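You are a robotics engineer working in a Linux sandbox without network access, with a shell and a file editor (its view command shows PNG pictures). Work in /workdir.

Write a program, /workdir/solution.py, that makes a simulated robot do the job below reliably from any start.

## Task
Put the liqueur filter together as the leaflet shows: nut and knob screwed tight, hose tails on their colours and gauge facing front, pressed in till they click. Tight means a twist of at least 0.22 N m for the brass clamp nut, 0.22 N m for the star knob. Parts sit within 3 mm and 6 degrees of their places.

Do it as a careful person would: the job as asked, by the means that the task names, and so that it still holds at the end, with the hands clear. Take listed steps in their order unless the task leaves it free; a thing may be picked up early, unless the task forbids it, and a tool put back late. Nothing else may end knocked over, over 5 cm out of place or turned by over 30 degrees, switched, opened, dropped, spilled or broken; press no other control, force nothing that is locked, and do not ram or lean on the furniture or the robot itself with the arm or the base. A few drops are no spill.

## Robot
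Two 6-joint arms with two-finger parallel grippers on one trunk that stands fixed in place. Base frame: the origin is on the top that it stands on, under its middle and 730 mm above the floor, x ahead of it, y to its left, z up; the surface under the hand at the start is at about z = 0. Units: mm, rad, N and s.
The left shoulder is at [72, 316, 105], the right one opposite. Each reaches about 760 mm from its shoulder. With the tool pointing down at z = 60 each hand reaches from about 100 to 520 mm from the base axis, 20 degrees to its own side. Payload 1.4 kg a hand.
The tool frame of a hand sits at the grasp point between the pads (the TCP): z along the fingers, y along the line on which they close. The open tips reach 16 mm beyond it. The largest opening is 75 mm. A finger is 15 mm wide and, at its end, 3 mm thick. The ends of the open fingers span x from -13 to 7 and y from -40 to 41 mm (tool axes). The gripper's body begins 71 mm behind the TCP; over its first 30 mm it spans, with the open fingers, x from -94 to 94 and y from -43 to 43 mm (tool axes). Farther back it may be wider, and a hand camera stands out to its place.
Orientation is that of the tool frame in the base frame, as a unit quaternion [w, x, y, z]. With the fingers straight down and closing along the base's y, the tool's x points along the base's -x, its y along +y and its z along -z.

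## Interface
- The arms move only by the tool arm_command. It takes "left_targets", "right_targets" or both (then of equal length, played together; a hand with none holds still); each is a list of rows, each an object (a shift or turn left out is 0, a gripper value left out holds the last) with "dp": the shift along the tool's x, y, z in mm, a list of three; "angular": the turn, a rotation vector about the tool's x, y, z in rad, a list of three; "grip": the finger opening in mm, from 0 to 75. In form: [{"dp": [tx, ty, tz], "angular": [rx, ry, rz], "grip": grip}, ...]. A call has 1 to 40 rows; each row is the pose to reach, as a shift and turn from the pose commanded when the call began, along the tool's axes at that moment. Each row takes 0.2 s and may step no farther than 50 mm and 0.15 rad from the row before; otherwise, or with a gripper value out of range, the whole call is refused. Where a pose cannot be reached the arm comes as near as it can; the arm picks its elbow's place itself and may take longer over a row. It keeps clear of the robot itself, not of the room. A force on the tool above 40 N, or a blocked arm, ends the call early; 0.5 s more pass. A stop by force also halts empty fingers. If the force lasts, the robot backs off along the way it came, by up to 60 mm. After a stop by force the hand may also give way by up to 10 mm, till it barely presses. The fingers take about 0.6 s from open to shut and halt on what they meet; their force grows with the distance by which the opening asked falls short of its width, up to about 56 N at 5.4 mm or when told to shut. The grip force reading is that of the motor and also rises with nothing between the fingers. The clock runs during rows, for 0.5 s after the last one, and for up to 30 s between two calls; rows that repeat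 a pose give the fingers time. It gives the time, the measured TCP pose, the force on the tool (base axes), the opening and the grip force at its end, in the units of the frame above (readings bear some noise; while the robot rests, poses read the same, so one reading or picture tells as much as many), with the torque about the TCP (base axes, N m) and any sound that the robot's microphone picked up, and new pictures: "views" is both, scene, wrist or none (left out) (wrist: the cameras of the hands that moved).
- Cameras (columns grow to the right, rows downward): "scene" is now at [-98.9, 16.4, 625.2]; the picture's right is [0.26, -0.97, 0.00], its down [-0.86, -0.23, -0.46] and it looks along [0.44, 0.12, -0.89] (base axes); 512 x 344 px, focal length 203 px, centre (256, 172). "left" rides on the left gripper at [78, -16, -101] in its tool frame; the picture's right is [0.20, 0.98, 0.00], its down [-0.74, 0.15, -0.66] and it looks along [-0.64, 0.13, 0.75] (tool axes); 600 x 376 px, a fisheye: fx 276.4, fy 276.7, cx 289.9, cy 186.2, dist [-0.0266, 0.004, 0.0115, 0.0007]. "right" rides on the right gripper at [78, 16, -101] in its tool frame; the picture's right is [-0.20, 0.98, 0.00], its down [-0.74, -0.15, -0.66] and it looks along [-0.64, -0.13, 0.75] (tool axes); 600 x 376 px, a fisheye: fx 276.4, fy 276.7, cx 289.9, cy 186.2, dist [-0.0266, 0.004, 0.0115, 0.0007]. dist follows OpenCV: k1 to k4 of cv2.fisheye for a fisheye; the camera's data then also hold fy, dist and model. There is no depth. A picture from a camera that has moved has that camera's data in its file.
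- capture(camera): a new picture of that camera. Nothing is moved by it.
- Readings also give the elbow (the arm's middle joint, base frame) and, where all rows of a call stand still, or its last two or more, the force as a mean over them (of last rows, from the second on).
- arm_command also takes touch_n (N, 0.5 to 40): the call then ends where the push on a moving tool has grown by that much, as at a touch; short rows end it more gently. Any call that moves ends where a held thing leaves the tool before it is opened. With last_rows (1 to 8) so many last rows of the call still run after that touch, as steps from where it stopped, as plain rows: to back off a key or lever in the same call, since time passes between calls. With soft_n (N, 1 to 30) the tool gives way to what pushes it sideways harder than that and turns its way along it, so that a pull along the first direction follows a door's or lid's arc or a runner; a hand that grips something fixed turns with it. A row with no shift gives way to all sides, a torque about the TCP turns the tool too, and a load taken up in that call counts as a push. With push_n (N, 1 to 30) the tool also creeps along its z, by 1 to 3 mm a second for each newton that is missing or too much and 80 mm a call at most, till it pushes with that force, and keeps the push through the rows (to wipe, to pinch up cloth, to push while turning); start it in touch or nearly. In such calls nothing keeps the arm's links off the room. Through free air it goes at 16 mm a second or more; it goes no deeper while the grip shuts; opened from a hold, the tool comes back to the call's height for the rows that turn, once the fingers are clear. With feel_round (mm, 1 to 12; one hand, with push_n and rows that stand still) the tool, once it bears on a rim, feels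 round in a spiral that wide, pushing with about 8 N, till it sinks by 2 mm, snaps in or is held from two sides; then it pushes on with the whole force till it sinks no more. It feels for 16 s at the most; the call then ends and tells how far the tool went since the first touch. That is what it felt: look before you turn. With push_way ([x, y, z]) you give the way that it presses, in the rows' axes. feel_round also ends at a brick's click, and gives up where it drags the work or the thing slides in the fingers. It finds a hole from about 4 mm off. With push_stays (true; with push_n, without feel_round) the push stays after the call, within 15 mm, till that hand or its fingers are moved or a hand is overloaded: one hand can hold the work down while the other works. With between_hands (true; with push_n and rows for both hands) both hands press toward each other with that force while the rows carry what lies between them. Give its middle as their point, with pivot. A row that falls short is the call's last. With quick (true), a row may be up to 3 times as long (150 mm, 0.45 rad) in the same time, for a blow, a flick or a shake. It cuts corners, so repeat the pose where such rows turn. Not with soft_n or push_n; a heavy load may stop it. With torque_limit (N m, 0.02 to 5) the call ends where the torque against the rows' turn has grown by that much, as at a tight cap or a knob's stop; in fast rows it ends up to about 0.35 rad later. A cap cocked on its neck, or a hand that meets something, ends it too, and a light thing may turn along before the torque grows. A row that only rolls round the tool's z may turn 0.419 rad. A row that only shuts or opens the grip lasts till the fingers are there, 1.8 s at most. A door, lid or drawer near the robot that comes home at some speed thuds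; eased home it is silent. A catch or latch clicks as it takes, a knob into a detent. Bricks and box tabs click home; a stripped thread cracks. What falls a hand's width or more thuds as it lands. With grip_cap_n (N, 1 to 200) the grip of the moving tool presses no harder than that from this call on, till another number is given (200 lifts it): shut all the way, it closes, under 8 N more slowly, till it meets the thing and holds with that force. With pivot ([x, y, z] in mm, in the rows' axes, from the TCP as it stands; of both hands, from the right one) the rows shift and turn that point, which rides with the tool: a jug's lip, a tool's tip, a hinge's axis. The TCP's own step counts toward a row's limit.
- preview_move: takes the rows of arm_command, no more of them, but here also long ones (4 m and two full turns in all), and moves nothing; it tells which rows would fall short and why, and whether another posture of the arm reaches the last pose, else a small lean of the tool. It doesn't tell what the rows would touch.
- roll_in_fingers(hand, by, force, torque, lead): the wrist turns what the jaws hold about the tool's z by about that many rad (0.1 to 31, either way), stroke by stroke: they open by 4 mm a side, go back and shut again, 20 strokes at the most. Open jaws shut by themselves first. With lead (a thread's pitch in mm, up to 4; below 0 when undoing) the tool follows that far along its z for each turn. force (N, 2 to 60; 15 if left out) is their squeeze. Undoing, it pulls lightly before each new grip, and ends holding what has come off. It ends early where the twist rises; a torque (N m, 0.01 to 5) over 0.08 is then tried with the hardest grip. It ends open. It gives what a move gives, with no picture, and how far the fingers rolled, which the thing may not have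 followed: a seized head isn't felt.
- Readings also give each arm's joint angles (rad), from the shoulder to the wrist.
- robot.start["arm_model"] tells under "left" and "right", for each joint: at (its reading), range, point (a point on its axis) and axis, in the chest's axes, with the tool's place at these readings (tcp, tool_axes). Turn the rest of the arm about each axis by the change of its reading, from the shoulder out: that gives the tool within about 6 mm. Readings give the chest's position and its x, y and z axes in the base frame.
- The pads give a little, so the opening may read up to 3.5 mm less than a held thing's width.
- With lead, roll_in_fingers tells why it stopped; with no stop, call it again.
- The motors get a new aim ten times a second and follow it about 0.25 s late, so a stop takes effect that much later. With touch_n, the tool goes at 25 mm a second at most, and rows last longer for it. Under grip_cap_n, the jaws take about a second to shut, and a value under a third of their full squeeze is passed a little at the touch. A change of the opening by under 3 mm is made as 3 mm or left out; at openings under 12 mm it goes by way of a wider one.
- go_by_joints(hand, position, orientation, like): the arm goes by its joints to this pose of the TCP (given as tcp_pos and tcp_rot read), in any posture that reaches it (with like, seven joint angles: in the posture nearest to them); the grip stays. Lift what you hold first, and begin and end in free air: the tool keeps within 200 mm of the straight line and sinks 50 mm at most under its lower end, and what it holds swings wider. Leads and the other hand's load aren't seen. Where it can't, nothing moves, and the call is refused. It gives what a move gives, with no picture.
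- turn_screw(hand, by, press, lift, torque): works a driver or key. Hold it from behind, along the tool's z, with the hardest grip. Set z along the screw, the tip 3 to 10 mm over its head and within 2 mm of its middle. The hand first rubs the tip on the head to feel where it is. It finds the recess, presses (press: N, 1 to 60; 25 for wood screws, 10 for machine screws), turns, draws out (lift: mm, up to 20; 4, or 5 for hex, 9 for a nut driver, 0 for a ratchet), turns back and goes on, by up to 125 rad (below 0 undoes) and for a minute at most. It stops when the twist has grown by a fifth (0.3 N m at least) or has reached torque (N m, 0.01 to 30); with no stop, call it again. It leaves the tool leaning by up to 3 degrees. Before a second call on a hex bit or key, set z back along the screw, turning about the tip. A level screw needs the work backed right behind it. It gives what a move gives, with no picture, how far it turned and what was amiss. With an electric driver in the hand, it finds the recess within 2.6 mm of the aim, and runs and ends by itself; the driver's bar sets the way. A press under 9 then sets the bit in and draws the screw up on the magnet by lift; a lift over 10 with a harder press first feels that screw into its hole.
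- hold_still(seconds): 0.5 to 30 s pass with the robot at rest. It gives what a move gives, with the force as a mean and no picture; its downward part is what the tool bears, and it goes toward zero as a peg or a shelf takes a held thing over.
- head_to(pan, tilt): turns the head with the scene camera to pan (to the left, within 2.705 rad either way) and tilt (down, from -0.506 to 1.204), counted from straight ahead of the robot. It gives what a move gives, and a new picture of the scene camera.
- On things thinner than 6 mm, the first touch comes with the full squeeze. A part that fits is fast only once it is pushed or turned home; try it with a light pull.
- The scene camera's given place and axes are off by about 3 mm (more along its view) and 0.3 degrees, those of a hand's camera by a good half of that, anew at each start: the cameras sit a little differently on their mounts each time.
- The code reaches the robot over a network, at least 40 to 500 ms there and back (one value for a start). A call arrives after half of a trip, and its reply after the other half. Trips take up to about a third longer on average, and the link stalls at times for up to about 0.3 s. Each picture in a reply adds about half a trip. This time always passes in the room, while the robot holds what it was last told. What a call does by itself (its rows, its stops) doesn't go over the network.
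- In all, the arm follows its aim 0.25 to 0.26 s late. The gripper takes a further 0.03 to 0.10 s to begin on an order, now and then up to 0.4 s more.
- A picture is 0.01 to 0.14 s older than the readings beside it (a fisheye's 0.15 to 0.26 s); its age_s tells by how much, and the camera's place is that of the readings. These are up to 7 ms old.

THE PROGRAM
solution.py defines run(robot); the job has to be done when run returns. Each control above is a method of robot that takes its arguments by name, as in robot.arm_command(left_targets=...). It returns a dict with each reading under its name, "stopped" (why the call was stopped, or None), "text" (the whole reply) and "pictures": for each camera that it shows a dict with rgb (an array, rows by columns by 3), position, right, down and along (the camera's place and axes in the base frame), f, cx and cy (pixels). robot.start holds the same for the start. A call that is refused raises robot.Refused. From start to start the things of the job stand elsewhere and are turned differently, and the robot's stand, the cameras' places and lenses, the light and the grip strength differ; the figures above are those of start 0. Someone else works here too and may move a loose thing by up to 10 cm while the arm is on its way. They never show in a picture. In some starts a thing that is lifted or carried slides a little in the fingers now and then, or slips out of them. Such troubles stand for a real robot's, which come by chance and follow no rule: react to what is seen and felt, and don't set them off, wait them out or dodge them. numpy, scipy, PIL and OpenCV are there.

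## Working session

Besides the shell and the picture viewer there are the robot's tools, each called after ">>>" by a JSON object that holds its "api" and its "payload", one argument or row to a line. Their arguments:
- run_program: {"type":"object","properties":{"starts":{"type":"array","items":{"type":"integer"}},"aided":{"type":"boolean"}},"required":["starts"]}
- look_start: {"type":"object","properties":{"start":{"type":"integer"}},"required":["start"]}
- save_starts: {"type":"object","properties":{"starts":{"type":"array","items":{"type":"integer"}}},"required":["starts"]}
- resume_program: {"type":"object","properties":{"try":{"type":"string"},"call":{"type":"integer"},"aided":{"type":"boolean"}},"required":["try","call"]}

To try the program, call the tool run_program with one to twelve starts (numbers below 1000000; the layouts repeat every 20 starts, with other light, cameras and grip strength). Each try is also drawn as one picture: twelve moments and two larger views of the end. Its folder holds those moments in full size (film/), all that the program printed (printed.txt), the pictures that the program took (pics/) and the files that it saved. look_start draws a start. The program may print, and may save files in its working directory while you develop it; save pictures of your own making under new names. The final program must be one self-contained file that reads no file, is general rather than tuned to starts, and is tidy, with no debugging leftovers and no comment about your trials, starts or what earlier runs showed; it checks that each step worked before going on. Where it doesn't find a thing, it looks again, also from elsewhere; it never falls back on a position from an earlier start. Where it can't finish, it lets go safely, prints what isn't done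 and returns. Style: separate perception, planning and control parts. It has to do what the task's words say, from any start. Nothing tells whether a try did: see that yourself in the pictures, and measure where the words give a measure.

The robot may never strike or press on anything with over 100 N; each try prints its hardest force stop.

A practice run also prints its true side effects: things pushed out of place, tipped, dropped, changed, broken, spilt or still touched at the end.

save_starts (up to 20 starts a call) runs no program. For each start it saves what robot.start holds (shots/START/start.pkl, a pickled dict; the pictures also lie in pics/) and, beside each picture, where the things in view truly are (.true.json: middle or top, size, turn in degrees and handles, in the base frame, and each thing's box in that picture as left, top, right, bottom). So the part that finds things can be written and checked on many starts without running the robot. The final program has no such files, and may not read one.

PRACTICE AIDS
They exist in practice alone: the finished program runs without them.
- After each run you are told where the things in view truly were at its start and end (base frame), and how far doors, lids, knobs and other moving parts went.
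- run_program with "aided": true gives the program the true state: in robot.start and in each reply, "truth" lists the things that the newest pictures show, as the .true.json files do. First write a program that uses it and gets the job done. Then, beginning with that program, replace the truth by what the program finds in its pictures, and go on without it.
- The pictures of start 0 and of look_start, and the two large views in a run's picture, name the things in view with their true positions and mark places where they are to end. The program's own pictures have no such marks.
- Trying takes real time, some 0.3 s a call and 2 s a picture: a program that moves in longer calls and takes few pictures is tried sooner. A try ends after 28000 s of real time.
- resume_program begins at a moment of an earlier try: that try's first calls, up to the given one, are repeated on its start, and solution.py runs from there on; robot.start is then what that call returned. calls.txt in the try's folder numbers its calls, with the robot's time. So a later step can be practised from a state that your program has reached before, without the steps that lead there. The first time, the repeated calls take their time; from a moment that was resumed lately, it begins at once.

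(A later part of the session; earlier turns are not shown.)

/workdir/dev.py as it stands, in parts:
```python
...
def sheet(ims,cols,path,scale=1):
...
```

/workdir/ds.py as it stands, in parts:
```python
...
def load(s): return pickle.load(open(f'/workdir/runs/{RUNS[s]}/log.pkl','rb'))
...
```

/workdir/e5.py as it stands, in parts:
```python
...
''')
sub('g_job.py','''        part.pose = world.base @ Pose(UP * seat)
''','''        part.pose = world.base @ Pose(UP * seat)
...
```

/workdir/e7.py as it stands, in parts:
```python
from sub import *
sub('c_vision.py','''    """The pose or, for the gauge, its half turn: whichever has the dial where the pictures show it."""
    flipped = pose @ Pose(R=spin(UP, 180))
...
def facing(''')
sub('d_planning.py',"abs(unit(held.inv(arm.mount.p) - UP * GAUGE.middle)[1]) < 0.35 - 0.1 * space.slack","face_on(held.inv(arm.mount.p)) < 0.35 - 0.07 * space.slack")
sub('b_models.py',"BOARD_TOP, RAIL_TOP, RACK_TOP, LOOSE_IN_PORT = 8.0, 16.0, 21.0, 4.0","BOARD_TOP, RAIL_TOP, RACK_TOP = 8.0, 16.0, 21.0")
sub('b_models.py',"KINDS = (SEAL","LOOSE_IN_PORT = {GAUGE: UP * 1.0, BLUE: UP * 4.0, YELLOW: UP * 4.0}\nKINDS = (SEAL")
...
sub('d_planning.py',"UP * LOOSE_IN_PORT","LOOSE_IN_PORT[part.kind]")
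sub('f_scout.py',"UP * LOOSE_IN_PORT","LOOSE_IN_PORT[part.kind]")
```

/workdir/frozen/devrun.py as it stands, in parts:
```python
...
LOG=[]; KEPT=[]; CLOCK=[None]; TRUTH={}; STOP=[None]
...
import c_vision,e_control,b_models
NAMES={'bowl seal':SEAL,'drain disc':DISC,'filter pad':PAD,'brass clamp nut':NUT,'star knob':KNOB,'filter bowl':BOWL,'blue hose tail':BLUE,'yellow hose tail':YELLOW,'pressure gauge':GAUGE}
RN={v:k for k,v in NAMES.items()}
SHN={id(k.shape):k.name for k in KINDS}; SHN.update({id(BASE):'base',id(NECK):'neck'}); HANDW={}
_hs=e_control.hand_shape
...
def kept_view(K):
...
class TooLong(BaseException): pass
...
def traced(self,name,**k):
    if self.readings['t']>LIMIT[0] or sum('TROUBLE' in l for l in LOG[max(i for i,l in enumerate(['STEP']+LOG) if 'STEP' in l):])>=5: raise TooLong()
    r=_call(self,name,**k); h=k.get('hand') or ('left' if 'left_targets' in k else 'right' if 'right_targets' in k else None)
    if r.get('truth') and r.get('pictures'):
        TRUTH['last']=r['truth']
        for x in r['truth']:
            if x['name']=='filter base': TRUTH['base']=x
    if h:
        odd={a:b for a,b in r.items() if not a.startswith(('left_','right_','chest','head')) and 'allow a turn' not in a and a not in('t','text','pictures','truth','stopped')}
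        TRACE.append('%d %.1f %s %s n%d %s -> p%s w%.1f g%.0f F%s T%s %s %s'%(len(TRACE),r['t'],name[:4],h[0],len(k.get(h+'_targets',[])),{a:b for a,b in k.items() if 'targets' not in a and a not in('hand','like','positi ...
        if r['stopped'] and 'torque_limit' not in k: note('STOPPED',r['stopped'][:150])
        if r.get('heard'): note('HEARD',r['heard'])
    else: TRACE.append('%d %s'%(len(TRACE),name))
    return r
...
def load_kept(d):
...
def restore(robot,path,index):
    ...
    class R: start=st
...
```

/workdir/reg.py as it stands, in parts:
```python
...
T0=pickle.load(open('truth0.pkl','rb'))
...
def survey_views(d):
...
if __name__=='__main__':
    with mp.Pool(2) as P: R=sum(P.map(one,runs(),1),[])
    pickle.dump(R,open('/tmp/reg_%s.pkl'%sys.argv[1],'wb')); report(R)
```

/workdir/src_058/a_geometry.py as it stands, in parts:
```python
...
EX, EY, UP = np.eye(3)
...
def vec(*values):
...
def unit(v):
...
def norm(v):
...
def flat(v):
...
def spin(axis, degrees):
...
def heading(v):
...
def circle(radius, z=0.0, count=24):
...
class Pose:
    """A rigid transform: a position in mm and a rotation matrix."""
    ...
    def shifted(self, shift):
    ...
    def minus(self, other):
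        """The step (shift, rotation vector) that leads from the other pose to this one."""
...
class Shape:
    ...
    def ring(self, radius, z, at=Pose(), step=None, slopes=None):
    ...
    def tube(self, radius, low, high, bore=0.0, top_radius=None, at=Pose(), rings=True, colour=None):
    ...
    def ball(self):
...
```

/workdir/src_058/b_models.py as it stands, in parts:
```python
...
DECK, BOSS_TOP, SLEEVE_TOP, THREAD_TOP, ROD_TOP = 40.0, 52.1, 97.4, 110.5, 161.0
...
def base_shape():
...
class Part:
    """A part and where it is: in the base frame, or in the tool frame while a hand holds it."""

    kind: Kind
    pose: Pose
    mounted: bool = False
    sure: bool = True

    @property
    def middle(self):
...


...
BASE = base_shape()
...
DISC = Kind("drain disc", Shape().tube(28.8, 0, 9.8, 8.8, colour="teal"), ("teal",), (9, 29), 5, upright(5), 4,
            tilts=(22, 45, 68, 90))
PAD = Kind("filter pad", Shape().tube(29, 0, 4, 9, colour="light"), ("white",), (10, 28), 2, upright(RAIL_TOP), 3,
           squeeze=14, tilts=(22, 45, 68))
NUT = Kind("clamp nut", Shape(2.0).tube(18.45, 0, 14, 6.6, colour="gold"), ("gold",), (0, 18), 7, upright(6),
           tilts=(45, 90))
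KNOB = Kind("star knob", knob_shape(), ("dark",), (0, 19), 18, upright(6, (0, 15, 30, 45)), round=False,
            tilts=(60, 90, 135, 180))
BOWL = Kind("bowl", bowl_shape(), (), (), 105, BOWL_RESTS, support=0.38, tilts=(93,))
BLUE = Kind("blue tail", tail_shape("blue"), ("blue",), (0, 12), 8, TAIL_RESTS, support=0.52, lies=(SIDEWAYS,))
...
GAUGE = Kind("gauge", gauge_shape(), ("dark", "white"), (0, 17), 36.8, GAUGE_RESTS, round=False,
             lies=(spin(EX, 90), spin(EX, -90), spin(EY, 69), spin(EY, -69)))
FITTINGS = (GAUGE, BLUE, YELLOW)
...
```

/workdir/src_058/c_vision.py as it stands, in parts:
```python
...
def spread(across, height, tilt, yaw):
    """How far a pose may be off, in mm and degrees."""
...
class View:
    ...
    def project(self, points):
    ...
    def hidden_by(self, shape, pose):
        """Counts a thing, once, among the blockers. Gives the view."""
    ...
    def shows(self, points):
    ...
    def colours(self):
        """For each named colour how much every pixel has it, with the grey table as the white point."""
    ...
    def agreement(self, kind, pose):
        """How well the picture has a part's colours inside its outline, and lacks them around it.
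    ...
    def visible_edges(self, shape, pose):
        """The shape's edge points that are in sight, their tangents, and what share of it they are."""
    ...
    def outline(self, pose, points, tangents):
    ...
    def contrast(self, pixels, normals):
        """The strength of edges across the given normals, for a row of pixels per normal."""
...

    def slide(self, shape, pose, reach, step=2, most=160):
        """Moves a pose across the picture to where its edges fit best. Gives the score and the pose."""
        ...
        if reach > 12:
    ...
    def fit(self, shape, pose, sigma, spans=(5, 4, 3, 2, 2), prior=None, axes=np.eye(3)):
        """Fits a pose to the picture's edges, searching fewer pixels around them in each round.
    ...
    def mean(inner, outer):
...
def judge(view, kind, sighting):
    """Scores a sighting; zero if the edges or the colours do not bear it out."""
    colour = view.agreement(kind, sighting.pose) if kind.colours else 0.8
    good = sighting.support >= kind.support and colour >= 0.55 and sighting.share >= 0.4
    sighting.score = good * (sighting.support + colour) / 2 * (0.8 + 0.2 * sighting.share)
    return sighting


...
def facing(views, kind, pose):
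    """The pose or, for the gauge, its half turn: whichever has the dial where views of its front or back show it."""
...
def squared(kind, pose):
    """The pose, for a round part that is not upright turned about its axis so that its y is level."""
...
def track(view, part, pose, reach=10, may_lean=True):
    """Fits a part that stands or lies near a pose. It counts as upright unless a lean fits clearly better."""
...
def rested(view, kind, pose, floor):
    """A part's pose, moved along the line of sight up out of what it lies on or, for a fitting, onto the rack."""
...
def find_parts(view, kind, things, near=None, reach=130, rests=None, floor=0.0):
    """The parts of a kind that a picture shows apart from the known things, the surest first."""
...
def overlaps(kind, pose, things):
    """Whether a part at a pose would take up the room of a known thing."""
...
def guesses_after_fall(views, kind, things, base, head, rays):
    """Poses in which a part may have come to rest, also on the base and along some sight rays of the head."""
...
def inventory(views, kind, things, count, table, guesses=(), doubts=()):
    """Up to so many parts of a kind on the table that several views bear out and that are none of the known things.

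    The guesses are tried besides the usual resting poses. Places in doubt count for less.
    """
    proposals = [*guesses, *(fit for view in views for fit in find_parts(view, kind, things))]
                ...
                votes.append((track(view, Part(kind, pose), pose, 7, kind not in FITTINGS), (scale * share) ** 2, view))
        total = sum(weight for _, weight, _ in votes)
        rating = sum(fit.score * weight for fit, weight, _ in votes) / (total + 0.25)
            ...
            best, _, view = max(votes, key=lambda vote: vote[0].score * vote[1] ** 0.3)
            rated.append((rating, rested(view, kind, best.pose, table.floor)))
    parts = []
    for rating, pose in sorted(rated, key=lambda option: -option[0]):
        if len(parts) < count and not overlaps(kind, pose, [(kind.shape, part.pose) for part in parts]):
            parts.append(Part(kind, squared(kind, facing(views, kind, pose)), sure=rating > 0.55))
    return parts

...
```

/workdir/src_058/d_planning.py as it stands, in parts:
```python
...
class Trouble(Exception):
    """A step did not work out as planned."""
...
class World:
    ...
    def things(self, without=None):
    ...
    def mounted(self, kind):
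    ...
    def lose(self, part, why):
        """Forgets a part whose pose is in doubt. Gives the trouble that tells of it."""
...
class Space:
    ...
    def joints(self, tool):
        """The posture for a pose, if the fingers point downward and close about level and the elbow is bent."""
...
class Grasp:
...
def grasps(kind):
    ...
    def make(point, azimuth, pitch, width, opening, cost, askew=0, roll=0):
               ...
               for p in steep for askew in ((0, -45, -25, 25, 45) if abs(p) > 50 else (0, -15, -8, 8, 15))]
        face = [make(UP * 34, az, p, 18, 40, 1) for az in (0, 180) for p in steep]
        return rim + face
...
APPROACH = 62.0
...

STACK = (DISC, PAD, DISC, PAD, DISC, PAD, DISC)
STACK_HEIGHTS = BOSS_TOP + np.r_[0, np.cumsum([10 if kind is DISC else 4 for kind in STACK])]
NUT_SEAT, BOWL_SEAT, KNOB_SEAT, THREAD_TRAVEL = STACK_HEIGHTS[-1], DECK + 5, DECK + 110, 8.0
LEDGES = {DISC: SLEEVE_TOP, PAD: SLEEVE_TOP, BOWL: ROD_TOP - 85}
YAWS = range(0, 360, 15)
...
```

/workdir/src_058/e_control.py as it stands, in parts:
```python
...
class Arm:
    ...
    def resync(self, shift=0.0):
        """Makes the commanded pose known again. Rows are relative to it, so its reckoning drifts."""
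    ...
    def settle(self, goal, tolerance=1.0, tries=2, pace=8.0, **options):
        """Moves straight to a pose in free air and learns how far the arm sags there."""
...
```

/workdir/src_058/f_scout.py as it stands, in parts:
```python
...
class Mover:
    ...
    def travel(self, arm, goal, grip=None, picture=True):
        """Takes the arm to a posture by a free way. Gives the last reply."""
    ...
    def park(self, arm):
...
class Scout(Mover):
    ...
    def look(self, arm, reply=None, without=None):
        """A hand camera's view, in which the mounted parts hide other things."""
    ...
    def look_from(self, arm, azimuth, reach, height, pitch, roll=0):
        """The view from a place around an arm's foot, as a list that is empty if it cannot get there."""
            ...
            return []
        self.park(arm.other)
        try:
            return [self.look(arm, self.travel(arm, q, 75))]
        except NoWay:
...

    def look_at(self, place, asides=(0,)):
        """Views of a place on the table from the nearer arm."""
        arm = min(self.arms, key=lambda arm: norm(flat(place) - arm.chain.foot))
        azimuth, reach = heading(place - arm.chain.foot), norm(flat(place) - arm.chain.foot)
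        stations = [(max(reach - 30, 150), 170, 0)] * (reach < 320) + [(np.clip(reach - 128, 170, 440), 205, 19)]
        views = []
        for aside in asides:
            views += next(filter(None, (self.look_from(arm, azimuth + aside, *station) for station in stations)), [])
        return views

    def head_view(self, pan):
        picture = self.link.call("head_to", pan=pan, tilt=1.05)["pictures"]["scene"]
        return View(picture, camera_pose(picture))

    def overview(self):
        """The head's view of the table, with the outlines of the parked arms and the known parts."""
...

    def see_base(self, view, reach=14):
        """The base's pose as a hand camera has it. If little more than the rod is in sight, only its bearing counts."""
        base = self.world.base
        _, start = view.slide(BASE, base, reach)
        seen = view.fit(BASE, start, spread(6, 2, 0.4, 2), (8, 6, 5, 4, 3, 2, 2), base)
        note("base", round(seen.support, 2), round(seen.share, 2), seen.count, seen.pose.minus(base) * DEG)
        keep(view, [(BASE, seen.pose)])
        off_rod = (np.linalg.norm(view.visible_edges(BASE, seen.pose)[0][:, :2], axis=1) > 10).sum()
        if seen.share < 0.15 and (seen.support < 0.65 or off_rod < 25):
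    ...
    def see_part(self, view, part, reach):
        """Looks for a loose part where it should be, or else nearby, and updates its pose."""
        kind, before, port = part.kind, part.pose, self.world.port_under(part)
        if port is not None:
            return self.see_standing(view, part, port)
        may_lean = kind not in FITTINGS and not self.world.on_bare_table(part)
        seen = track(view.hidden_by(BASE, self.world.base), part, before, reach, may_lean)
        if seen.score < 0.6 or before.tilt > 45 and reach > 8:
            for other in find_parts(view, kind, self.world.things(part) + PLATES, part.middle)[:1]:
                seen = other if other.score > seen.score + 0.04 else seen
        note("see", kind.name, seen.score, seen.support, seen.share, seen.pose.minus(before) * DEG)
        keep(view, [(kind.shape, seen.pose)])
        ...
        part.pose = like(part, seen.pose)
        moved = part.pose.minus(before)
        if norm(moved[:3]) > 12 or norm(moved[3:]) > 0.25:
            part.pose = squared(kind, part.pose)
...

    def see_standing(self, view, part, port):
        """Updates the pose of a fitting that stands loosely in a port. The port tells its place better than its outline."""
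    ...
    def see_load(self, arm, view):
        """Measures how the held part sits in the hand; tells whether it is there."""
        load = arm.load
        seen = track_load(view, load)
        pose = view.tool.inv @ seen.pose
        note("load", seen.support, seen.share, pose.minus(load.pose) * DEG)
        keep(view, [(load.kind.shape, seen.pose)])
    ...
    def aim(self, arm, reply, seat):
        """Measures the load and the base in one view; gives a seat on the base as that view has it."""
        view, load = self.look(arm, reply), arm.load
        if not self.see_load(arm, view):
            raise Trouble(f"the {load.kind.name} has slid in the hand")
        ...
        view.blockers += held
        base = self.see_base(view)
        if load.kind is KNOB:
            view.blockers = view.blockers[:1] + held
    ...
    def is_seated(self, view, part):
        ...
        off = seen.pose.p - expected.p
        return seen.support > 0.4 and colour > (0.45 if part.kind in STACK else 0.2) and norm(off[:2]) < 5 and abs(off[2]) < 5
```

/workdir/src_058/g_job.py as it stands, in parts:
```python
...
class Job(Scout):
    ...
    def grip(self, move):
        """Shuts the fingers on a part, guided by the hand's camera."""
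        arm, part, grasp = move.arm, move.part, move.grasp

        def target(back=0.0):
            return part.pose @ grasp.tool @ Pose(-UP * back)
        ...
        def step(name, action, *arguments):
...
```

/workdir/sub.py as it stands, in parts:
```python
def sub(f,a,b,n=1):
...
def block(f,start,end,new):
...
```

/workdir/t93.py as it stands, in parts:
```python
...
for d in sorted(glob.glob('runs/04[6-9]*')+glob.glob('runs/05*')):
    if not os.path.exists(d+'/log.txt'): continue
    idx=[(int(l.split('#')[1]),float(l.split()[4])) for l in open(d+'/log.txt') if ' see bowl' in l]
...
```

```bash
cd /workdir && python3 - <<'E'
from sub import *
stack='''STACK = (DISC, PAD, DISC, PAD, DISC, PAD, DISC)
STACK_HEIGHTS = BOSS_TOP + np.r_[0, np.cumsum([10 if kind is DISC else 4 for kind in STACK])]
NUT_SEAT, BOWL_SEAT, KNOB_SEAT, THREAD_TRAVEL = STACK_HEIGHTS[-1], DECK + 5, DECK + 110, 8.0
'''
sub('d_planning.py',stack,'')
s=open('src/b_models.py').read().rstrip('\n')+'\n'+stack+'''BASE_WITH_NUT = base_shape().tube(18.45, NUT_SEAT, NUT_SEAT + 14, rings=False).ring(18.45, NUT_SEAT + 14, step=1)
'''
open('src/b_models.py','w').write(s)
sub('b_models.py','support=0.38, tilts','support=0.35, tilts')
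sub('b_models.py','spin(EY, 69), spin(EY, -69)))','spin(EY, 69), spin(EY, -69)), tilts=(69, 130, 165))')
sub('c_vision.py','''    def slide(self, shape, pose, reach''','''    def clearness(self, shape, sighting):
        """For a clear part: how far its edges stand out from the clutter beside them, and how free of colour its top is."""
        points, tangents, _ = self.visible_edges(shape, sighting.pose)
        pixels, normals = self.outline(sighting.pose, points, tangents)
        beside = self.contrast(pixels[:, None] + vec(-7, -5, -3.5, 3.5, 5, 7)[:, None] * normals[:, None], normals)
        top = self.project(sighting.pose(circle(26, 88, 24))).astype(np.float32)
        tint = sum(self.colours[name] for name in ("red", "teal", "blue", "gold", "yellow", "green")) + self.colours["wood"] / 2
        lead = sighting.support - (beside ** 2 / (beside ** 2 + 12)).mean()
        return min(0.25 + 3 * lead, 1) - cv2.remap(tint, top[:, :1], top[:, 1:], cv2.INTER_NEAREST).mean()

    def slide(self, shape, pose, reach''')
block('c_vision.py','    colour = view.agreement(kind, sighting.pose) if kind.colours else 0.8','    return sighting\n','''    if sighting.support >= kind.support and sighting.share >= 0.4:
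        colour = view.agreement(kind, sighting.pose) if kind.colours else view.clearness(kind.shape, sighting)
        sighting.score = (colour >= 0.55) * (sighting.support + colour) / 2 * (0.8 + 0.2 * sighting.share)
''')
sub('c_vision.py','''    The guesses are tried besides the usual resting poses. Places in doubt count for less.
''','''    The guesses are tried besides the usual resting poses. Places in doubt count for less. A view
    with all the edges but not the colours, as in a glare, counts neither for a part nor against it.
''')
sub('c_vision.py','total = sum(weight for _, weight, _ in votes)','total = sum(weight for fit, weight, _ in votes if fit.score or fit.support < 0.78)')
sub('c_vision.py','''            rated.append((rating, rested(view, kind, best.pose, table.floor)))
    parts = []
    for rating, pose in sorted(rated, key=lambda option: -option[0]):
        if len(parts) < count and not overlaps(kind, pose, [(kind.shape, part.pose) for part in parts]):
            parts.append(Part(kind, squared(kind, facing(views, kind, pose)), sure=rating > 0.55))
''','''            pose = squared(kind, facing(views, kind, rested(view, kind, best.pose, table.floor)))
            rated.append((rating, Part(kind, pose, sure=rating > 0.55 and sum(fit.score > 0 for fit, _, _ in votes) > 1)))
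    parts = []
    for _, part in sorted(rated, key=lambda option: -option[0]):
        if len(parts) < count and not overlaps(kind, part.pose, [(kind.shape, other.pose) for other in parts]):
            parts.append(part)
''')
# scout
block('f_scout.py','    def look_at(self','    def head_view','''    def look_at(self, place, asides=(0,)):
        """Views of a place on the table: from the nearer arm and from low down, if nothing is in the way."""
        stations = []
        for arm in sorted(self.arms, key=lambda arm: norm(flat(place) - arm.chain.foot)):
            azimuth, reach = heading(place - arm.chain.foot), norm(flat(place) - arm.chain.foot)
            if reach < 560 or not stations:
                stations += [(arm, azimuth, max(reach - 30, 150), 170, 0)] * (reach < 320)
                stations += [(arm, azimuth, np.clip(reach - back, 170, 440), height, pitch)
                             for back, height, pitch in ((128, 205, 19), (175, 245, 26))]
        views = []
        for aside in asides:
            views += next(filter(None, (self.look_from(arm, azimuth + aside, *rest) for arm, azimuth, *rest in stations)), [])
        return views

''')
sub('f_scout.py','def see_base(self, view, reach=14):','def see_base(self, view, shape=BASE):')
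sub('f_scout.py','''        _, start = view.slide(BASE, base, reach)
        seen = view.fit(BASE, start,''','''        _, start = view.slide(shape, base, 14)
        seen = view.fit(shape, start,''')
sub('f_scout.py','view.visible_edges(BASE, seen.pose)','view.visible_edges(shape, seen.pose)')
sub('f_scout.py','''        view, load = self.look(arm, reply), arm.load
''','''        load = arm.load
        nut = self.world.mounted(NUT)[0] if load.kind is BOWL else None
        view = self.look(arm, reply, nut)
''')
sub('f_scout.py','''        base = self.see_base(view)
        if load.kind is KNOB''','''        base = self.see_base(view, BASE_WITH_NUT if nut else BASE)
        if load.kind is KNOB''')
sub('f_scout.py','''or else nearby, and updates its pose."""''','''or else nearby, and updates its pose. Tells whether it has moved."""''')
sub('f_scout.py','''            return self.see_standing(view, part, port)
''','''            self.see_standing(view, part, port)
            return False
''')
sub('f_scout.py','''                seen = other if other.score > seen.score + 0.04 else seen
''','''                unturned = before.shifted(other.pose(UP * kind.middle) - before(UP * kind.middle))
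                fits = ((seen, 0.04), (track(view, part, unturned, 3, may_lean), 0.03), (other, 0))
                seen = max(fits, key=lambda option: option[0].score + option[1])[0]
''')
block('f_scout.py','        moved = part.pose.minus(before)\n','    def see_standing','''        step = part.pose.minus(before)
        if norm(step[:3]) < 12 and norm(step[3:]) < 0.25:
            return False
        part.pose, part.moves = squared(kind, part.pose), part.moves + 1
        if seen.score < 0.55:
            raise self.world.lose(part, "something has moved")
        return True

''')
sub('b_models.py','    sure: bool = True\n','    sure: bool = True\n    moves: int = 0\n')
sub('f_scout.py','''        return seen.support > 0.4 and colour > (0.45 if part.kind in STACK else 0.2) and norm(off[:2]) < 5 and abs(off[2]) < 5''','''        shown = seen.support > min(0.4, part.kind.support) and colour > (0.45 if part.kind in STACK else 0.2)
        return shown and norm(off[:2]) < 5 and abs(off[2]) < 5''')
block('g_job.py','        self.park(arm.other)\n        arm.resync()\n        self.shunned','        skim =','''        def sight(reply, reach):
            if self.see_part(self.look(arm, reply), part, reach):
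                if part.moves % 2:
                    self.shunned.pop()
                raise Trouble(f"the {part.kind.name} has moved")

        self.park(arm.other)
        arm.resync()
        self.shunned.append((arm, target()))
        sight(self.travel(arm, arm.joints(target(APPROACH), 0), grasp.opening), 10)
        sight(arm.settle(target(26), 3, views="wrist"), 6)
''')
sub('g_job.py','''"""Shuts the fingers on a part, guided by the hand's camera."""''','''"""Shuts the fingers on a part, guided by the hand's camera.

        A grasp that fails is shunned from then on, unless the part has merely turned out to be elsewhere.
        """''')
sub('d_planning.py','''        face = [make(UP * 34, az, p, 18, 40, 1) for az in (0, 180) for p in steep]''','''        face = [make(UP * 34, az, p, 18, 40, 1 + (-55 < p < -5)) for az in (0, 180) for p in (-160, -130, *steep, 130, 160)]''')
E
sed -i "s/SHN.update({id(BASE):'base',/SHN.update({id(BASE):'base',id(BASE_WITH_NUT):'base',/" devrun.py
cat > t94.py <<'E'
from devrun import *
import glob
E=[]
for d in sorted(glob.glob('runs/05[018]*')):
    L=open(d+'/log.txt').read(); 
    if 'STEP 13' not in L: continue
    L=L[L.index('STEP 12'):L.index('STEP 13')].split('\n'); n=max(i for i,l in enumerate(L) if ' off ' in l)
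    idx=[int(l.split('#')[1]) for l in L[:n] if ' base ' in l and '#' in l]; K=load_kept(d); out=[]
    for shape in (BASE,BASE_WITH_NUT):
        base=restore(None,d,12).world.base; r=[]
        for i in idx:
            v=kept_view(K[i])
            if shape is not BASE: v.blockers=[b for b in v.blockers if b[0] is not NUT.shape]
            s=v.fit(shape,v.slide(shape,base,14)[1],spread(6,2,.4,2),(8,6,5,4,3,2,2),base); base=Pose(flat(s.pose.p),spin(UP,s.pose.yaw))
            T={x['name']:vec(*x['centre']) for x in K[i][5]['truth']}; bowl=K[i-1][5]['items'][0][1](BOWL.shape.ball[0])
            if 'filter base' in T and 'filter bowl' in T and T['filter bowl'][2]<185: r.append((s.support,norm(flat((bowl-s.pose(UP*140))-(T['filter bowl']-T['filter base'])))))
        r=np.array(r); out.append('sup %.2f err %.1f/%.1f'%(r[:,0].min(),r[:,1].mean(),r[:,1].max()))
    print(d[5:],*out,sep=' | ')
E
python3 t94.py; cat /tmp/bash_jobs.1000/f20891259ebf/std*
```

```text
050_start321 | sup 0.66 err 3.4/4.7 | sup 0.75 err 1.7/2.7
050_start322 | sup 0.56 err 1.4/2.9 | sup 0.64 err 1.0/1.3
050_start330 | sup 0.56 err 1.7/2.0 | sup 0.56 err 1.7/2.1
050_start331 | sup 0.51 err 2.4/4.8 | sup 0.62 err 1.4/1.8
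050_start335 | sup 0.66 err 1.2/1.8 | sup 0.75 err 2.1/2.8
050_start337 | sup 0.48 err 3.4/5.1 | sup 0.64 err 2.3/2.7
051_start340 | sup 0.61 err 1.3/1.7 | sup 0.71 err 1.6/1.9
051_start345 | sup 0.56 err 4.0/4.7 | sup 0.69 err 2.1/2.8
051_start347 | sup 0.58 err 1.9/2.5 | sup 0.67 err 2.4/2.8
051_start348 | sup 0.56 err 1.5/2.8 | sup 0.67 err 0.9/1.2
051_start352 | sup 0.58 err 2.1/3.4 | sup 0.53 err 1.9/3.5
051_start358 | sup 0.63 err 1.3/2.1 | sup 0.74 err 2.2/3.4
058_start423 | sup 0.68 err 2.5/6.5 | sup 0.77 err 1.4/3.9
058_start425 | sup 0.38 err 2.7/5.8 | sup 0.49 err 1.3/2.0
058_start427 | sup 0.51 err 1.3/1.7 | sup 0.63 err 1.5/1.8
058_start436 | sup 0.45 err 5.3/6.4 | sup 0.64 err 6.3/6.9

real	36m5.589s
user	60m54.511s
sys	0m11.377s
seal        n57 med 4.1 p90 5.6 unsure 0 | bad  | close 
drain disc  n226 med 2.0 p90 4.2 unsure 0 | bad 042s119:324/0 047s279:327/0 050s337:342/0 056s379:327/0 058s439:327/0 | close 042s119:0.00/0.00 047s279:0.00/0.00 050s331:0.82/0.72 050s331:0.83/0.72 050s337:0.00/0.00 056s379:0.00/0.00 058s439:0.00/0.00
filter pad  n171 med 2.2 p90 3.7 unsure 0 | bad  | close 
clamp nut   n57 med 1.9 p90 5.0 unsure 8 | bad 049s318:999/0 051s345:999/0 051s358:999/0 056s379:999/0 058s424:999/0 | close 049s318:0.28/0.00 051s345:0.29/0.00 051s358:0.27/0.00 056s379:0.00/0.00 058s424:0.27/0.00
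star knob   n57 med 1.8 p90 3.3 unsure 5 | bad 058s439:999/0 | close 058s439:0.27/0.00
bowl        n57 med 5.4 p90 999.0 unsure 13 | bad 042s107:999/0 046s247:999/0 047s273:999/0 047s279:999/0 048s287:999/0 049s307:999/0 056s365:10/0 056s379:12/0 058s436:999/0 058s439:12/1 | close 042s107:0.00/0.09 046s247:0.00/0.15 046s253:0.35/0.12 047s273:0.00/0.05 047s279:0.29/0.11 048s287:0.00/0.09 049s307:0.00/0.07 051s347:0.38/0.08 058s436:0.00/0.12
blue tail   n57 med 2.1 p90 4.3 unsure 4 | bad 046s245:10/1 051s345:10/1 058s425:11/1 | close 044s218:0.37/0.00
yellow tail n57 med 2.4 p90 4.0 unsure 0 | bad  | close 
gauge       n57 med 2.6 p90 4.1 unsure 4 | bad 058s425:999/0 | close 050s322:0.76/0.70 058s425:0.10/0.04
```

```bash
cd /workdir && awk '/STEP 12/,/STEP 13/' runs/058_start436/log.txt | cut -c1-100 | head -30; python3 show.py 058s436:132,133,134,135,141,142 3 500; time python3 reg.py n1 "NUT KNOB BOWL"
```

```text
  960 STEP 12 put on the bowl t=960.4
  960 plan bowl [ 405.7 -593.8   60.7] right 2.87 (28, 0, 0, 0, (0.0), (0.0), (95.0)) 52 direct
  964 see bowl 0.61 0.43 0.95 [ 0.4 -2.8  4.2 -0.5  0.4 -0. ] #132
  968 see bowl 0.59 0.39 0.95 [ 6.3 -5.2 -3.2 -0.9 -1.9  0.1] #133
  974 at [-0.8 -1.   1.  -0.1 -0.1  0. ]
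  976 width 27.60 28.20
  977 load 0.37 0.78 [ 1.2 -0.6 -1.3  0.1  0.6 -0.1] #134
  984 load 0.53 0.77 [-0.8 -1.   0.8  0.3 -0.4 -0.2] #135
  984 base 0.72 0.20 172 [ 2.3  0.4  0.6 -0.1  0.5 -0.1] #136
  996 load 0.56 0.77 [ 0.2 -0.3  0.5  0.2  0.6 -0.1] #137
  996 base 0.63 0.19 154 [-0.4  1.1  0.6  0.   0.5 -0.1] #138
 1000 load 0.54 0.77 [ 0.2 -0.1 -0.   0.   0.1 -0. ] #139
 1000 base 0.62 0.19 166 [-0.  -0.2  0.9  0.1  0.5 -0.1] #140
 1000 off [ 0.2 -0.2 -1.1 -0.2  0.2  0.3]
 1000    TRUE lined bowl [ -4.3   2.8 173. ] tilt 3 yaw 72 [118.0, 228.0]
 1005 load 0.57 0.77 [-0.9 -0.6  0.6  0.3 -0.5 -0.2] #141
 1005 base 0.54 0.18 157 [ 0.3  0.8 -0.5  0.3  0.6  0.3] #142
 1009 load 0.55 0.77 [ 0.1  0.5 -0.1 -0.2  0.1  0.1] #143
 1009 base 0.51 0.19 156 [-0.8 -0.7  0.9  0.2  0.4 -0.4] #144
 1009 off [ 3.6  2.1 -0.2  0.6 -0.1  0.5]
 1013 load 0.57 0.77 [-0.2 -0.5  0.3  0.3  0.  -0.1] #145
 1013 base 0.54 0.19 161 [ 0.3  0.2 -0.   0.3  0.5  0.4] #146
 1013 off [ 3.7  1.4  2.3 -0.  -0.9 -0.4]
 1016 load 0.55 0.77 [ 0.   0.4 -0.3 -0.2 -0.2  0.1] #147
 1016 base 0.56 0.18 144 [ 0.3  1.2 -1.8  0.7  0.8 -0.7] #148
 1016 off [ 3.  -0.2  2.7  0.1 -0.8  0.7]
 1020 load 0.55 0.77 [ 0.2 -0.1 -0.  -0.   0.2  0. ] #149
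 1020 base 0.45 0.20 160 [-1.2 -1.9  1.5  0.1  0.2  0.1] #150
 1020 off [ 4.   2.  -2.4  0.6  0.3 -0.2]
 1020    TRUE lined bowl [ -1.4   1.4 140. ] tilt 3 yaw 72 [85.0, 195.0]
clamp nut   n57 med 1.8 p90 3.9 unsure 3 | bad 056s379:999/0 | close 056s379:0.00/0.00
star knob   n57 med 1.8 p90 3.3 unsure 3 | bad  | close 058s439:0.41/0.00
bowl        n57 med 5.3 p90 10.9 unsure 10 | bad 042s107:999/0 046s247:999/0 048s287:999/0 049s307:999/0 058s436:999/0 058s439:12/1 | close 042s107:0.00/0.00 046s247:0.00/0.00 046s253:0.38/0.00 047s279:0.33/0.00 048s287:0.00/0.00 049s307:0.00/0.00 058s436:0.00/0.00
real	6m3.193s
user	11m45.464s
sys	0m10.083s
```

View /workdir/v/a.png

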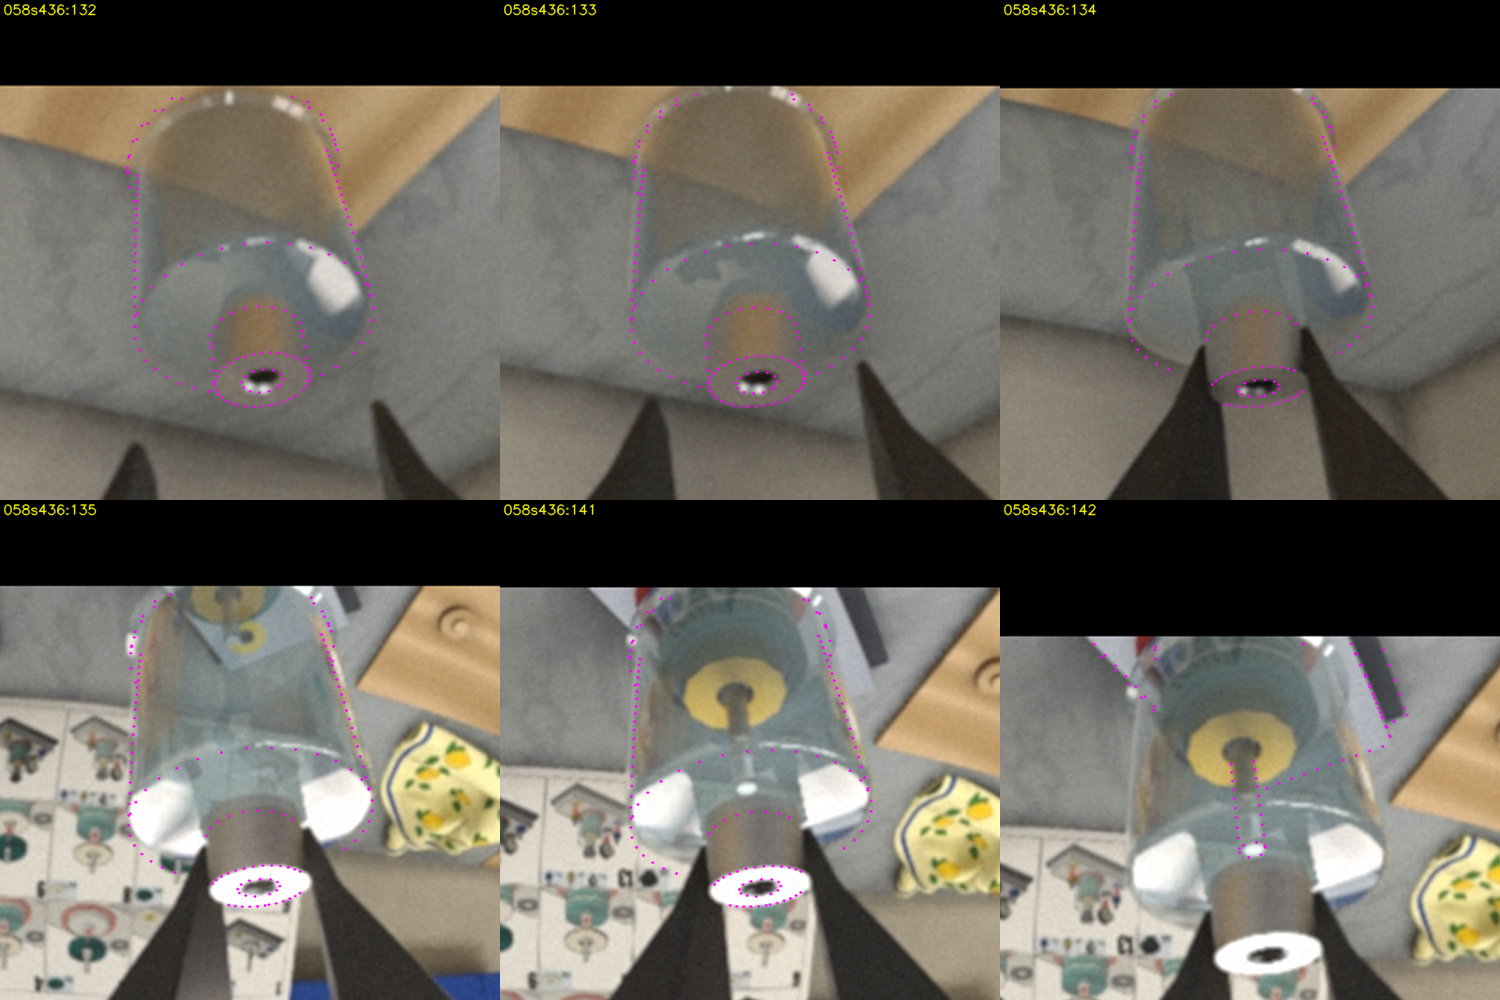

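```bash
cd /workdir && sed -i 's/P.map(one,runs(),1)/P.map(one,[d for d in runs() if len(sys.argv)<4 or d[5:8] in sys.argv[3]],1)/' reg.py && time python3 reg.py n2 "DISC PAD BLUE YELLOW GAUGE" 050,058 && cat > t95.py <<'E'
from devrun import *
d='runs/058_start427'; K=load_kept(d); job=restore(None,d,50); w=job.world; w.doubts=[]
views=[kept_view(K[i]).hidden_by(BASE,w.base) for i in (191,192)]; things=w.things()+PLATES
rays=[unit(vec(*p)-job.earlier.pose.p) for p in ((360.4,-47.9,20),(87.7,-588,20),(208,-393,20))]
g=guesses_after_fall(views,GAUGE,things,w.base,job.earlier,rays)
print([(p.middle,p.pose.tilt,p.sure) for p in inventory(views,GAUGE,things,1,w,g)]); print('\n'.join(LOG))
E
python3 t95.py
```

```text
drain disc  n47 med 2.4 p90 4.4 unsure 0 | bad 050s337:342/0 058s439:327/0 | close 050s331:0.82/0.72 050s331:0.83/0.72 050s337:0.00/0.00 058s439:0.00/0.00
filter pad  n36 med 1.7 p90 3.8 unsure 0 | bad  | close 
blue tail   n12 med 2.3 p90 4.7 unsure 0 | bad 058s425:11/1 | close 
yellow tail n12 med 2.6 p90 4.1 unsure 0 | bad  | close 
gauge       n12 med 2.2 p90 6.8 unsure 2 | bad 058s425:999/0 | close 050s322:0.76/0.70 058s425:0.10/0.04
[(array([198.5, -24.6,  49.9]), 62.26296166656462, np.False_)]
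    0 rate gauge [356.5 -51.   13.4] 71 0.35 1
    0 rate gauge [192.7 -60.1  74.1] 10 0.53 1
    0 rate gauge [196.5 -97.7  50.7] 85 0.00 0
    0 rate gauge [198.4 -23.6  51.3] 70 0.54 1
    0 rate gauge [ 187.8 -107.9   79.5] 63 0.00 0
real	5m2.648s
user	9m50.108s
sys	0m1.114s
```

```bash
cd /workdir && grep -E "rate drain" runs/050_start331/log.txt | head; grep -E "rate gauge" runs/050_start322/log.txt | head; grep -E "rate gauge|found gauge" runs/058_start425/log.txt | head -20; cat src/e_control.py
```

```text
   78 rate drain disc [379.4 181.    9.8] 0 0.87 10
   78 rate drain disc [391.3 270.3   9.1] 0 0.83 5
   78 rate drain disc [420.  409.5   7.5] 14 0.82 4
   78 rate drain disc [129.7 405.9   6.4] 2 0.72 1
   84 rate gauge [ 217.6 -502.7   40. ] 1 0.76 6
   84 rate gauge [ 222.3 -221.8   44.6] 12 0.52 7
   84 rate gauge [ 313.2 -253.6   54.1] 17 0.43 9
   84 rate gauge [ 90.9 219.3  26.5] 96 0.45 3
   84 rate gauge [  86.7 -276.6   41.7] 1 0.00 3
   84 rate gauge [ 249.4 -225.8   44.3] 7 0.70 4
   84 rate gauge [213.1 -82.2  20.2] 87 0.00 8
   84 rate gauge [ 175.5 -562.9   19.1] 89 0.00 3
   88 rate gauge [ 222.1 -320.2   11.4] 98 0.10 3
   88 rate gauge [337.5 -40.1   9.5] 102 0.00 7
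   88 rate gauge [342.   -2.3  23.2] 79 0.04 10
   88 rate gauge [ 321.3 -111.6   16.1] 91 0.00 8
   88 rate gauge [ 355.7 -112.    46.1] 8 0.00 8
   88 rate gauge [ 20.1 -10.3  22.7] 92 0.00 0
   88 found gauge []
  165 rate gauge [324.3 -77.6  20.4] 86 0.00 4
  165 rate gauge [ 347.1 -113.8   17.1] 88 0.00 2
  165 rate gauge [ 211.6 -307.6   12.1] 91 0.00 1
  165 rate gauge [ -49.5 -452.8   26.1] 74 0.00 0
  165 found gauge [] #23 #24 #25
  196 found gauge [] #26 #27 #28
  260 rate gauge [444.2 117.5  22. ] 79 0.16 2
  260 rate gauge [ -44.8 -393.5   17.1] 90 0.00 1
  260 rate gauge [ 420.9 -131.7   18.6] 79 0.00 1
  260 rate gauge [ 67.9 405.4  47.5] 17 0.57 1
  260 rate gauge [ 47.7 396.3  47.5] 19 0.52 2
  260 rate gauge [ -2.9 -18.5  18.6] 94 0.00 4
  260 rate gauge [ 46.2 358.8  46.2] 18 0.17 5
from d_planning import *
# ======================================================================================
# Control
# ======================================================================================


class Link:
    """The robot's calls and its newest readings."""

    def __init__(self, robot):
        self.robot, self.start = robot, robot.start
        self.readings, self.clicks = dict(robot.start), 0

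    def call(self, name, **arguments):
        reply = getattr(self.robot, name)(**arguments)
        self.readings.update(reply)
        self.clicks += any(sound in str(reply.get("heard")) for sound in ("snap", "click"))
        return reply


class Arm:
    """Moves one hand. Joint angles and poses are the true ones, as far as they are known."""

    FRICTION = vec(4.5, 10, 10, 7, 5.5, 5.5) * 1e-3
    DITHER = vec(12, 24, 24, 16, 13, 14) * 1e-3
    FADE = (1.1, 0.93, 0.77, 0.62, 0.48, 0.35, 0.22)
    STIFFNESS = vec(78, 80, 80, 12, 10, 10) * 1e3
    BACKLASH = vec(3.0, 0.5, 0.5, 0.5, 2.2, 1.0) * 1e-3

    def __init__(self, link, hand):
        self.link, self.hand, self.side = link, hand, 1 if hand == "left" else -1
        start = link.readings
        self.model = self.chain = Chain(start["arm_model"][hand], vec(*start["chest position"]))
        self.offset, self.way, self.sag = np.zeros((3, 6))
        self.aim, self.push = self.read_pose, np.zeros(3)
        self.given_mount = self.mount = self.aim.inv @ camera_pose(start["pictures"][hand])
        self.load = self.taken_from = self.other = self.parking = None
        self.held_width, self.mishaps = 0.0, 0

    def correct(self, offset, shift):
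        start = self.link.start
        self.chain = Chain(start["arm_model"][self.hand], vec(*start["chest position"]) + shift)
        self.offset = offset

    def reading(self, name):
        return self.link.readings[f"{self.hand}_{name}"]

    @property
    def read_pose(self):
        w, x, y, z = self.reading("tcp_rot")
        return Pose(self.reading("tcp_pos"), Rotation.from_quat([x, y, z, w]).as_matrix())

    @property
    def width(self):
        return float(self.reading("grip_width"))

    @property
    def q(self):
        return self.true_joints(self.read_pose)

    @property
    def pose(self):
        return self.chain.pose(self.q)

    def true_joints(self, read_pose):
        q = self.model.solve(read_pose)
        if q is None:
            q = np.delete(self.reading("joint angles"), 2)
        return q + self.offset - self.BACKLASH * self.way

    def room(self, q):
        return self.chain.room(q - self.offset)

    def joints(self, pose, spare=0.03):
        """The joint angles for a pose, or None if it is out of reach."""
        q = self.chain.solve(pose)
        return q if q is not None and self.room(q) >= spare else None

    def call(self, name, **arguments):
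        """One of the robot's own routines, after which the commanded pose is set anew."""
        reply = self.link.call(name, hand=self.hand, **arguments)
        self.resync()
        return reply

    def resync(self, shift=0.0):
        """Makes the commanded pose known again. Rows are relative to it, so its reckoning drifts."""
        self.aim, self.push = self.read_pose.shifted(shift), np.zeros(3)
        try:
            self.link.call("go_by_joints", hand=self.hand, position=self.aim.p.tolist(),
                           orientation=list(self.reading("tcp_rot")), like=list(self.reading("joint angles")))
        except self.link.robot.Refused:
            self.aim = self.read_pose

    def back_off(self):
        """Gets a little away from where the robot lets the arm go no further."""
        def barred(way):
            rows = [{"dp": (20 * way @ self.aim.R).tolist()}]
            return "would fall short" in self.link.robot.preview_move(**{self.hand + "_targets": rows})["text"]

        self.resync(-12 * sum(filter(barred, (EX, -EX, EY, -EY, -UP))))

    def send(self, aims, grip=None, **options):
        """Sends commanded poses as rows. The reply tells under "short" if the arm fell short."""
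        chain = [self.aim]
        for aim in aims:
            last, step = chain[-1], aim.minus(chain[-1])
            count = int(max(norm(step[:3]) / 48, norm(step[3:]) / 0.145)) + 1
            chain += [last.toward(aim, (i + 1) / count) for i in range(count)]
        for first in range(1, len(chain), 40):
            batch, rows = chain[first:first + 40], []
            for aim in batch:
                step = self.aim.inv @ aim
                rows.append({"dp": step.p.tolist(), "angular": rotvec(step.R).tolist()})
            if grip is not None:
                rows[0]["grip"] = float(np.clip(grip, 0, 75))
            final = first + 40 >= len(chain)
            extra = {k: v for k, v in options.items() if final or k != "views"}
            reply = self.link.call("arm_command", **{self.hand + "_targets": rows}, **extra)
            self.aim = batch[-1]
            reply["short"] = bool(reply["stopped"]) or any("out of reach" in key for key in reply)
            if reply["short"] or {"push_n", "soft_n"} & set(options):
                self.resync()
                break
        return reply

    def give(self, q, force):
        """How far each joint yields when the tool pushes with a force."""
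        return force @ self.chain.jacobian(q)[:3] / self.STIFFNESS

    def rocking(self, q):
        """The dither's swing of each joint, signed so that the fingertips stay as still as they can."""
        swings = self.DITHER * np.array([(1, *signs) for signs in product((1, -1), repeat=5)])
        tips = self.chain.jacobian(q, self.chain.pose(q)(UP * 20))[:3]
        return swings[np.linalg.norm(swings @ tips.T, axis=1).argmin()]

    def follow(self, path, pace=35.0, rest=0, push=(0, 0, 0), dither=False, **options):
        """Follows joint waypoints at a pace in mm per row.

        Each joint is led by what it gives under the force with which the tool is to push at the
        end, and by its friction. A dither that fades at the end frees the joints of friction instead.
        """
        path = np.array([self.q, *path])
        poses = [self.chain.pose(q) for q in path]
        steps = np.array([b.minus(a) for a, b in zip(poses, poses[1:])])
        lengths = np.maximum(np.linalg.norm(steps[:, :3], axis=1), np.linalg.norm(steps[:, 3:], axis=1) * 280)
        along, growth = np.r_[0, np.cumsum(lengths + 1e-6)], vec(*push) - self.push
        rows = int(max(along[-1] / pace, norm(growth) / 3)) + 1
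        shares = np.r_[0.35, np.arange(1, rows), rows - 0.35, rows] / rows if rows > 1 else np.ones(1)
        swings = np.zeros(len(shares))
        if dither:
            swings = np.repeat([0.75] * (rows // 2) + list(self.FADE) + [0], 2)[:-1]
            swings *= (-1) ** (np.arange(len(swings))[::-1] + 1 >> 1)
            shares = np.minimum(np.arange(1, len(swings) + 1) / rows, 1)
        aims, last, rocking = [], path[0], self.rocking(path[-1])
        for share, swung in zip(shares, swings):
            q = vec(*[np.interp(share * along[-1], along, angles) for angles in path.T])
            self.way = np.where(np.abs(q - last) > 6e-4, np.sign(q - last), self.way) * (not dither)
            wanted = q - self.offset + (self.FRICTION + self.BACKLASH) * self.way + self.sag + rocking * swung
            wanted += self.give(q, self.push + growth * share)
            aims.append(self.model.pose(np.clip(wanted, self.chain.low + 0.004, self.chain.high - 0.004)))
            last = q
        self.push = vec(*push)
        return self.send(aims + aims[-1:] * rest, **options)

    def line(self, goal, pace=15.0, **options):
        """Moves the tool straight to a pose."""
        path = straight(self, self.pose, goal)
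        if path is None:
            raise Trouble("a straight move is out of reach")
        return self.follow(path, pace, **options)

    def settle(self, goal, tolerance=1.0, tries=2, pace=8.0, **options):
        """Moves straight to a pose in free air and learns how far the arm sags there."""
        for _ in range(tries):
            reply = self.line(goal, pace, dither=True, **options)
            if reply["short"]:
                break
            self.sag = np.clip(self.sag + 0.85 * (self.chain.solve(goal) - self.q), -0.05, 0.05)
            if norm(self.pose(UP * 20) - goal(UP * 20)) <= tolerance:
                break
        return reply

    def stir(self, pose, radius, sink, **options):
        """Moves the tool level through a pose's middle, in ever new directions, while it slowly sinks to it."""
        ends = [spin(UP, 49 * (i // 2)) @ EX * radius * (-1) ** ((i + 1) // 2) + UP * sink * (1 - i / 35) for i in range(36)]
        path = [self.chain.solve(pose.shifted(end)) for end in ends + [0 * UP]]
        return self.follow([q for q in path if q is not None], 0.8 * radius, rest=1, **options)

    def stay(self, rows=1, **options):
        return self.send([self.aim] * rows, **options)

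    def view(self, reply=None):
        """The hand camera's picture from a reply, or a new one, with the camera at its true place."""
        reply = reply or self.link.call("capture", camera=self.hand)
        picture = reply["pictures"][self.hand]
        return self.view_at(picture, self.true_joints(camera_pose(picture) @ self.given_mount.inv) - self.offset, self.width)

    def view_at(self, picture, angles, width=75):
        tool = self.chain.pose(angles + self.offset)
        return View(picture, tool @ self.mount, [(hand_shape(self.hand, round(width)), tool)], tool, self, angles)

    def squeeze(self, force):
        return self.stay(grip=0, grip_cap_n=force)

    @property
    def is_full(self):
        return self.width > max(self.held_width - 8, 2)

    def holds(self):
        """Whether the load is still between the pads."""
        self.squeeze(self.load.kind.squeeze)
        return self.is_full

    def release(self, opening):
        self.stay(grip=opening)
        self.load, self.sag, self.mishaps = None, np.zeros(6), 0

    def carry(self, pose, pace, **options):
        """Takes the load straight to a pose."""
        reply = self.line(pose @ self.load.pose.inv, pace, **options)
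        if reply["short"]:
            raise Trouble(f"the hand with the {self.load.kind.name} was stopped")
        return reply

    def gives_to_pull(self, force):
        """Whether the load follows a light pull upward. The first pull only takes up the slack."""
        self.follow([self.q], push=UP * force)
        height = self.pose.p[2]
        self.follow([self.q], push=UP * force)
        rise = self.pose.p[2] - height
        note("rise", rise)
        self.relax()
        return rise > 2

    def relax(self):
        """Takes back any push and stays where the tool is."""
        return self.follow([self.q])

    def haul(self, goal):
        """Draws a gripped thing over the table, taking a part of its weight."""
        pull, lift = unit(flat(goal.p - self.pose.p)) * 9, UP * 8
        self.follow([self.q], push=pull + lift)
        for _ in range(int(norm(goal.p - self.pose.p) / 35) + 2):
            rest = flat(goal.p - self.pose.p)
            if norm(rest) < 8:
                break
            stage = goal.shifted(unit(rest) * min(0, 40 - norm(rest)))
            if self.line(stage, 10, push=pull + lift, rest=1)["short"]:
                return
            note("haul", pull, self.pose.minus(stage) * DEG, self.width, self.reading("ft_force"))
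            if norm(flat(stage.p - self.pose.p)) > 25:
                break
            pull = pull + 0.3 * flat(stage.p - self.pose.p)
            pull *= min(1, 24 / norm(pull))
        self.relax()
```

```bash
cd /workdir && grep -E "found gauge" runs/058_start425/log.txt | head -6; python3 - <<'E'
from reg import *
from dev import sheet
print([(x['name'],x['centre'],x['tilt']) for x in T0[11] if 'disc' in x['name']][:4])
print([(x['name'],x['centre'],x['tilt']) for x in T0[2] if 'gauge' in x['name'] or 'base' in x['name']])
ims=[]
for d,c in (('runs/050_start322',vec(249,-226,44)),('runs/058_start425',vec(219,-306,17))):
    V=survey_views(d); n=0
    for i,v in enumerate(V):
        if v.shows(c[None])[0] and norm(v.pose.p-c)<450 and n<5:
            px=v.project(c); r=v.focal[0]/norm(v.pose.p-c)*60; k=150/r; M=np.array([[k,0,150-k*px[0]],[0,k,150-k*px[1]]]); im=cv2.warpAffine(v.rgb,M,(300,300),flags=cv2.INTER_CUBIC); n+=1
            for f in find_parts(v,GAUGE,[],c,40)[:1]:
                print(d,i,f.score,f.support,f.pose(GAUGE.shape.ball[0]),f.pose.tilt)
                for u in v.project(f.pose(v.visible_edges(GAUGE.shape,f.pose)[0]))[::2]*k+M[:,2]: cv2.circle(im,tuple((u*4).round().astype(int)),2,(255,0,255),-1,cv2.LINE_AA,2)
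            cv2.putText(im,str(i),(3,14),0,.5,(255,255,0)); ims.append(im)
    ims+=[im*0]*(5-n)
sheet(ims,5,'v/a.png')
K=load_kept('runs/058_start425'); p=K[197][5]['items'][0][1]
for i,v in enumerate(V):
    if v.shows(c[None])[0] and norm(v.pose.p-c)<450:
        s=track(v,Part(GAUGE,p),p,7,False); print(i,'%.2f %.2f %.2f'%(s.support,s.share,v.agreement(GAUGE,s.pose)),s.pose.R[2].round(2))
E
```

```text
   88 found gauge []
  165 found gauge [] #23 #24 #25
  196 found gauge [] #26 #27 #28
  260 found gauge [(([ 75.2, 404.9,  46. ]), 16)]
 1793 found gauge [] #193 #194 #195
 1848 found gauge [(([ 217.7, -307.6,   18.9]), 95)]
[('drain disc', [417.0, 409.0, 12.0], 15), ('drain disc', [389.0, 272.0, 13.0], 0), ('drain disc', [378.0, 183.0, 13.0], 0), ('disc board', [315.0, 282.0, 11.0], 0)]
[('filter base', [307.0, -180.0, 81.0], 0), ('pressure gauge', [214.0, -499.0, 44.0], 0)]
runs/050_start322 3 0.7949040431159599 0.8441870808601379 [ 222.3  -221.77   44.58] 11.847561064972979
11 0.74 1.00 0.54 [ 0.29 -0.95 -0.11]
19 0.69 0.85 0.47 [ 0.35 -0.93 -0.1 ]
```

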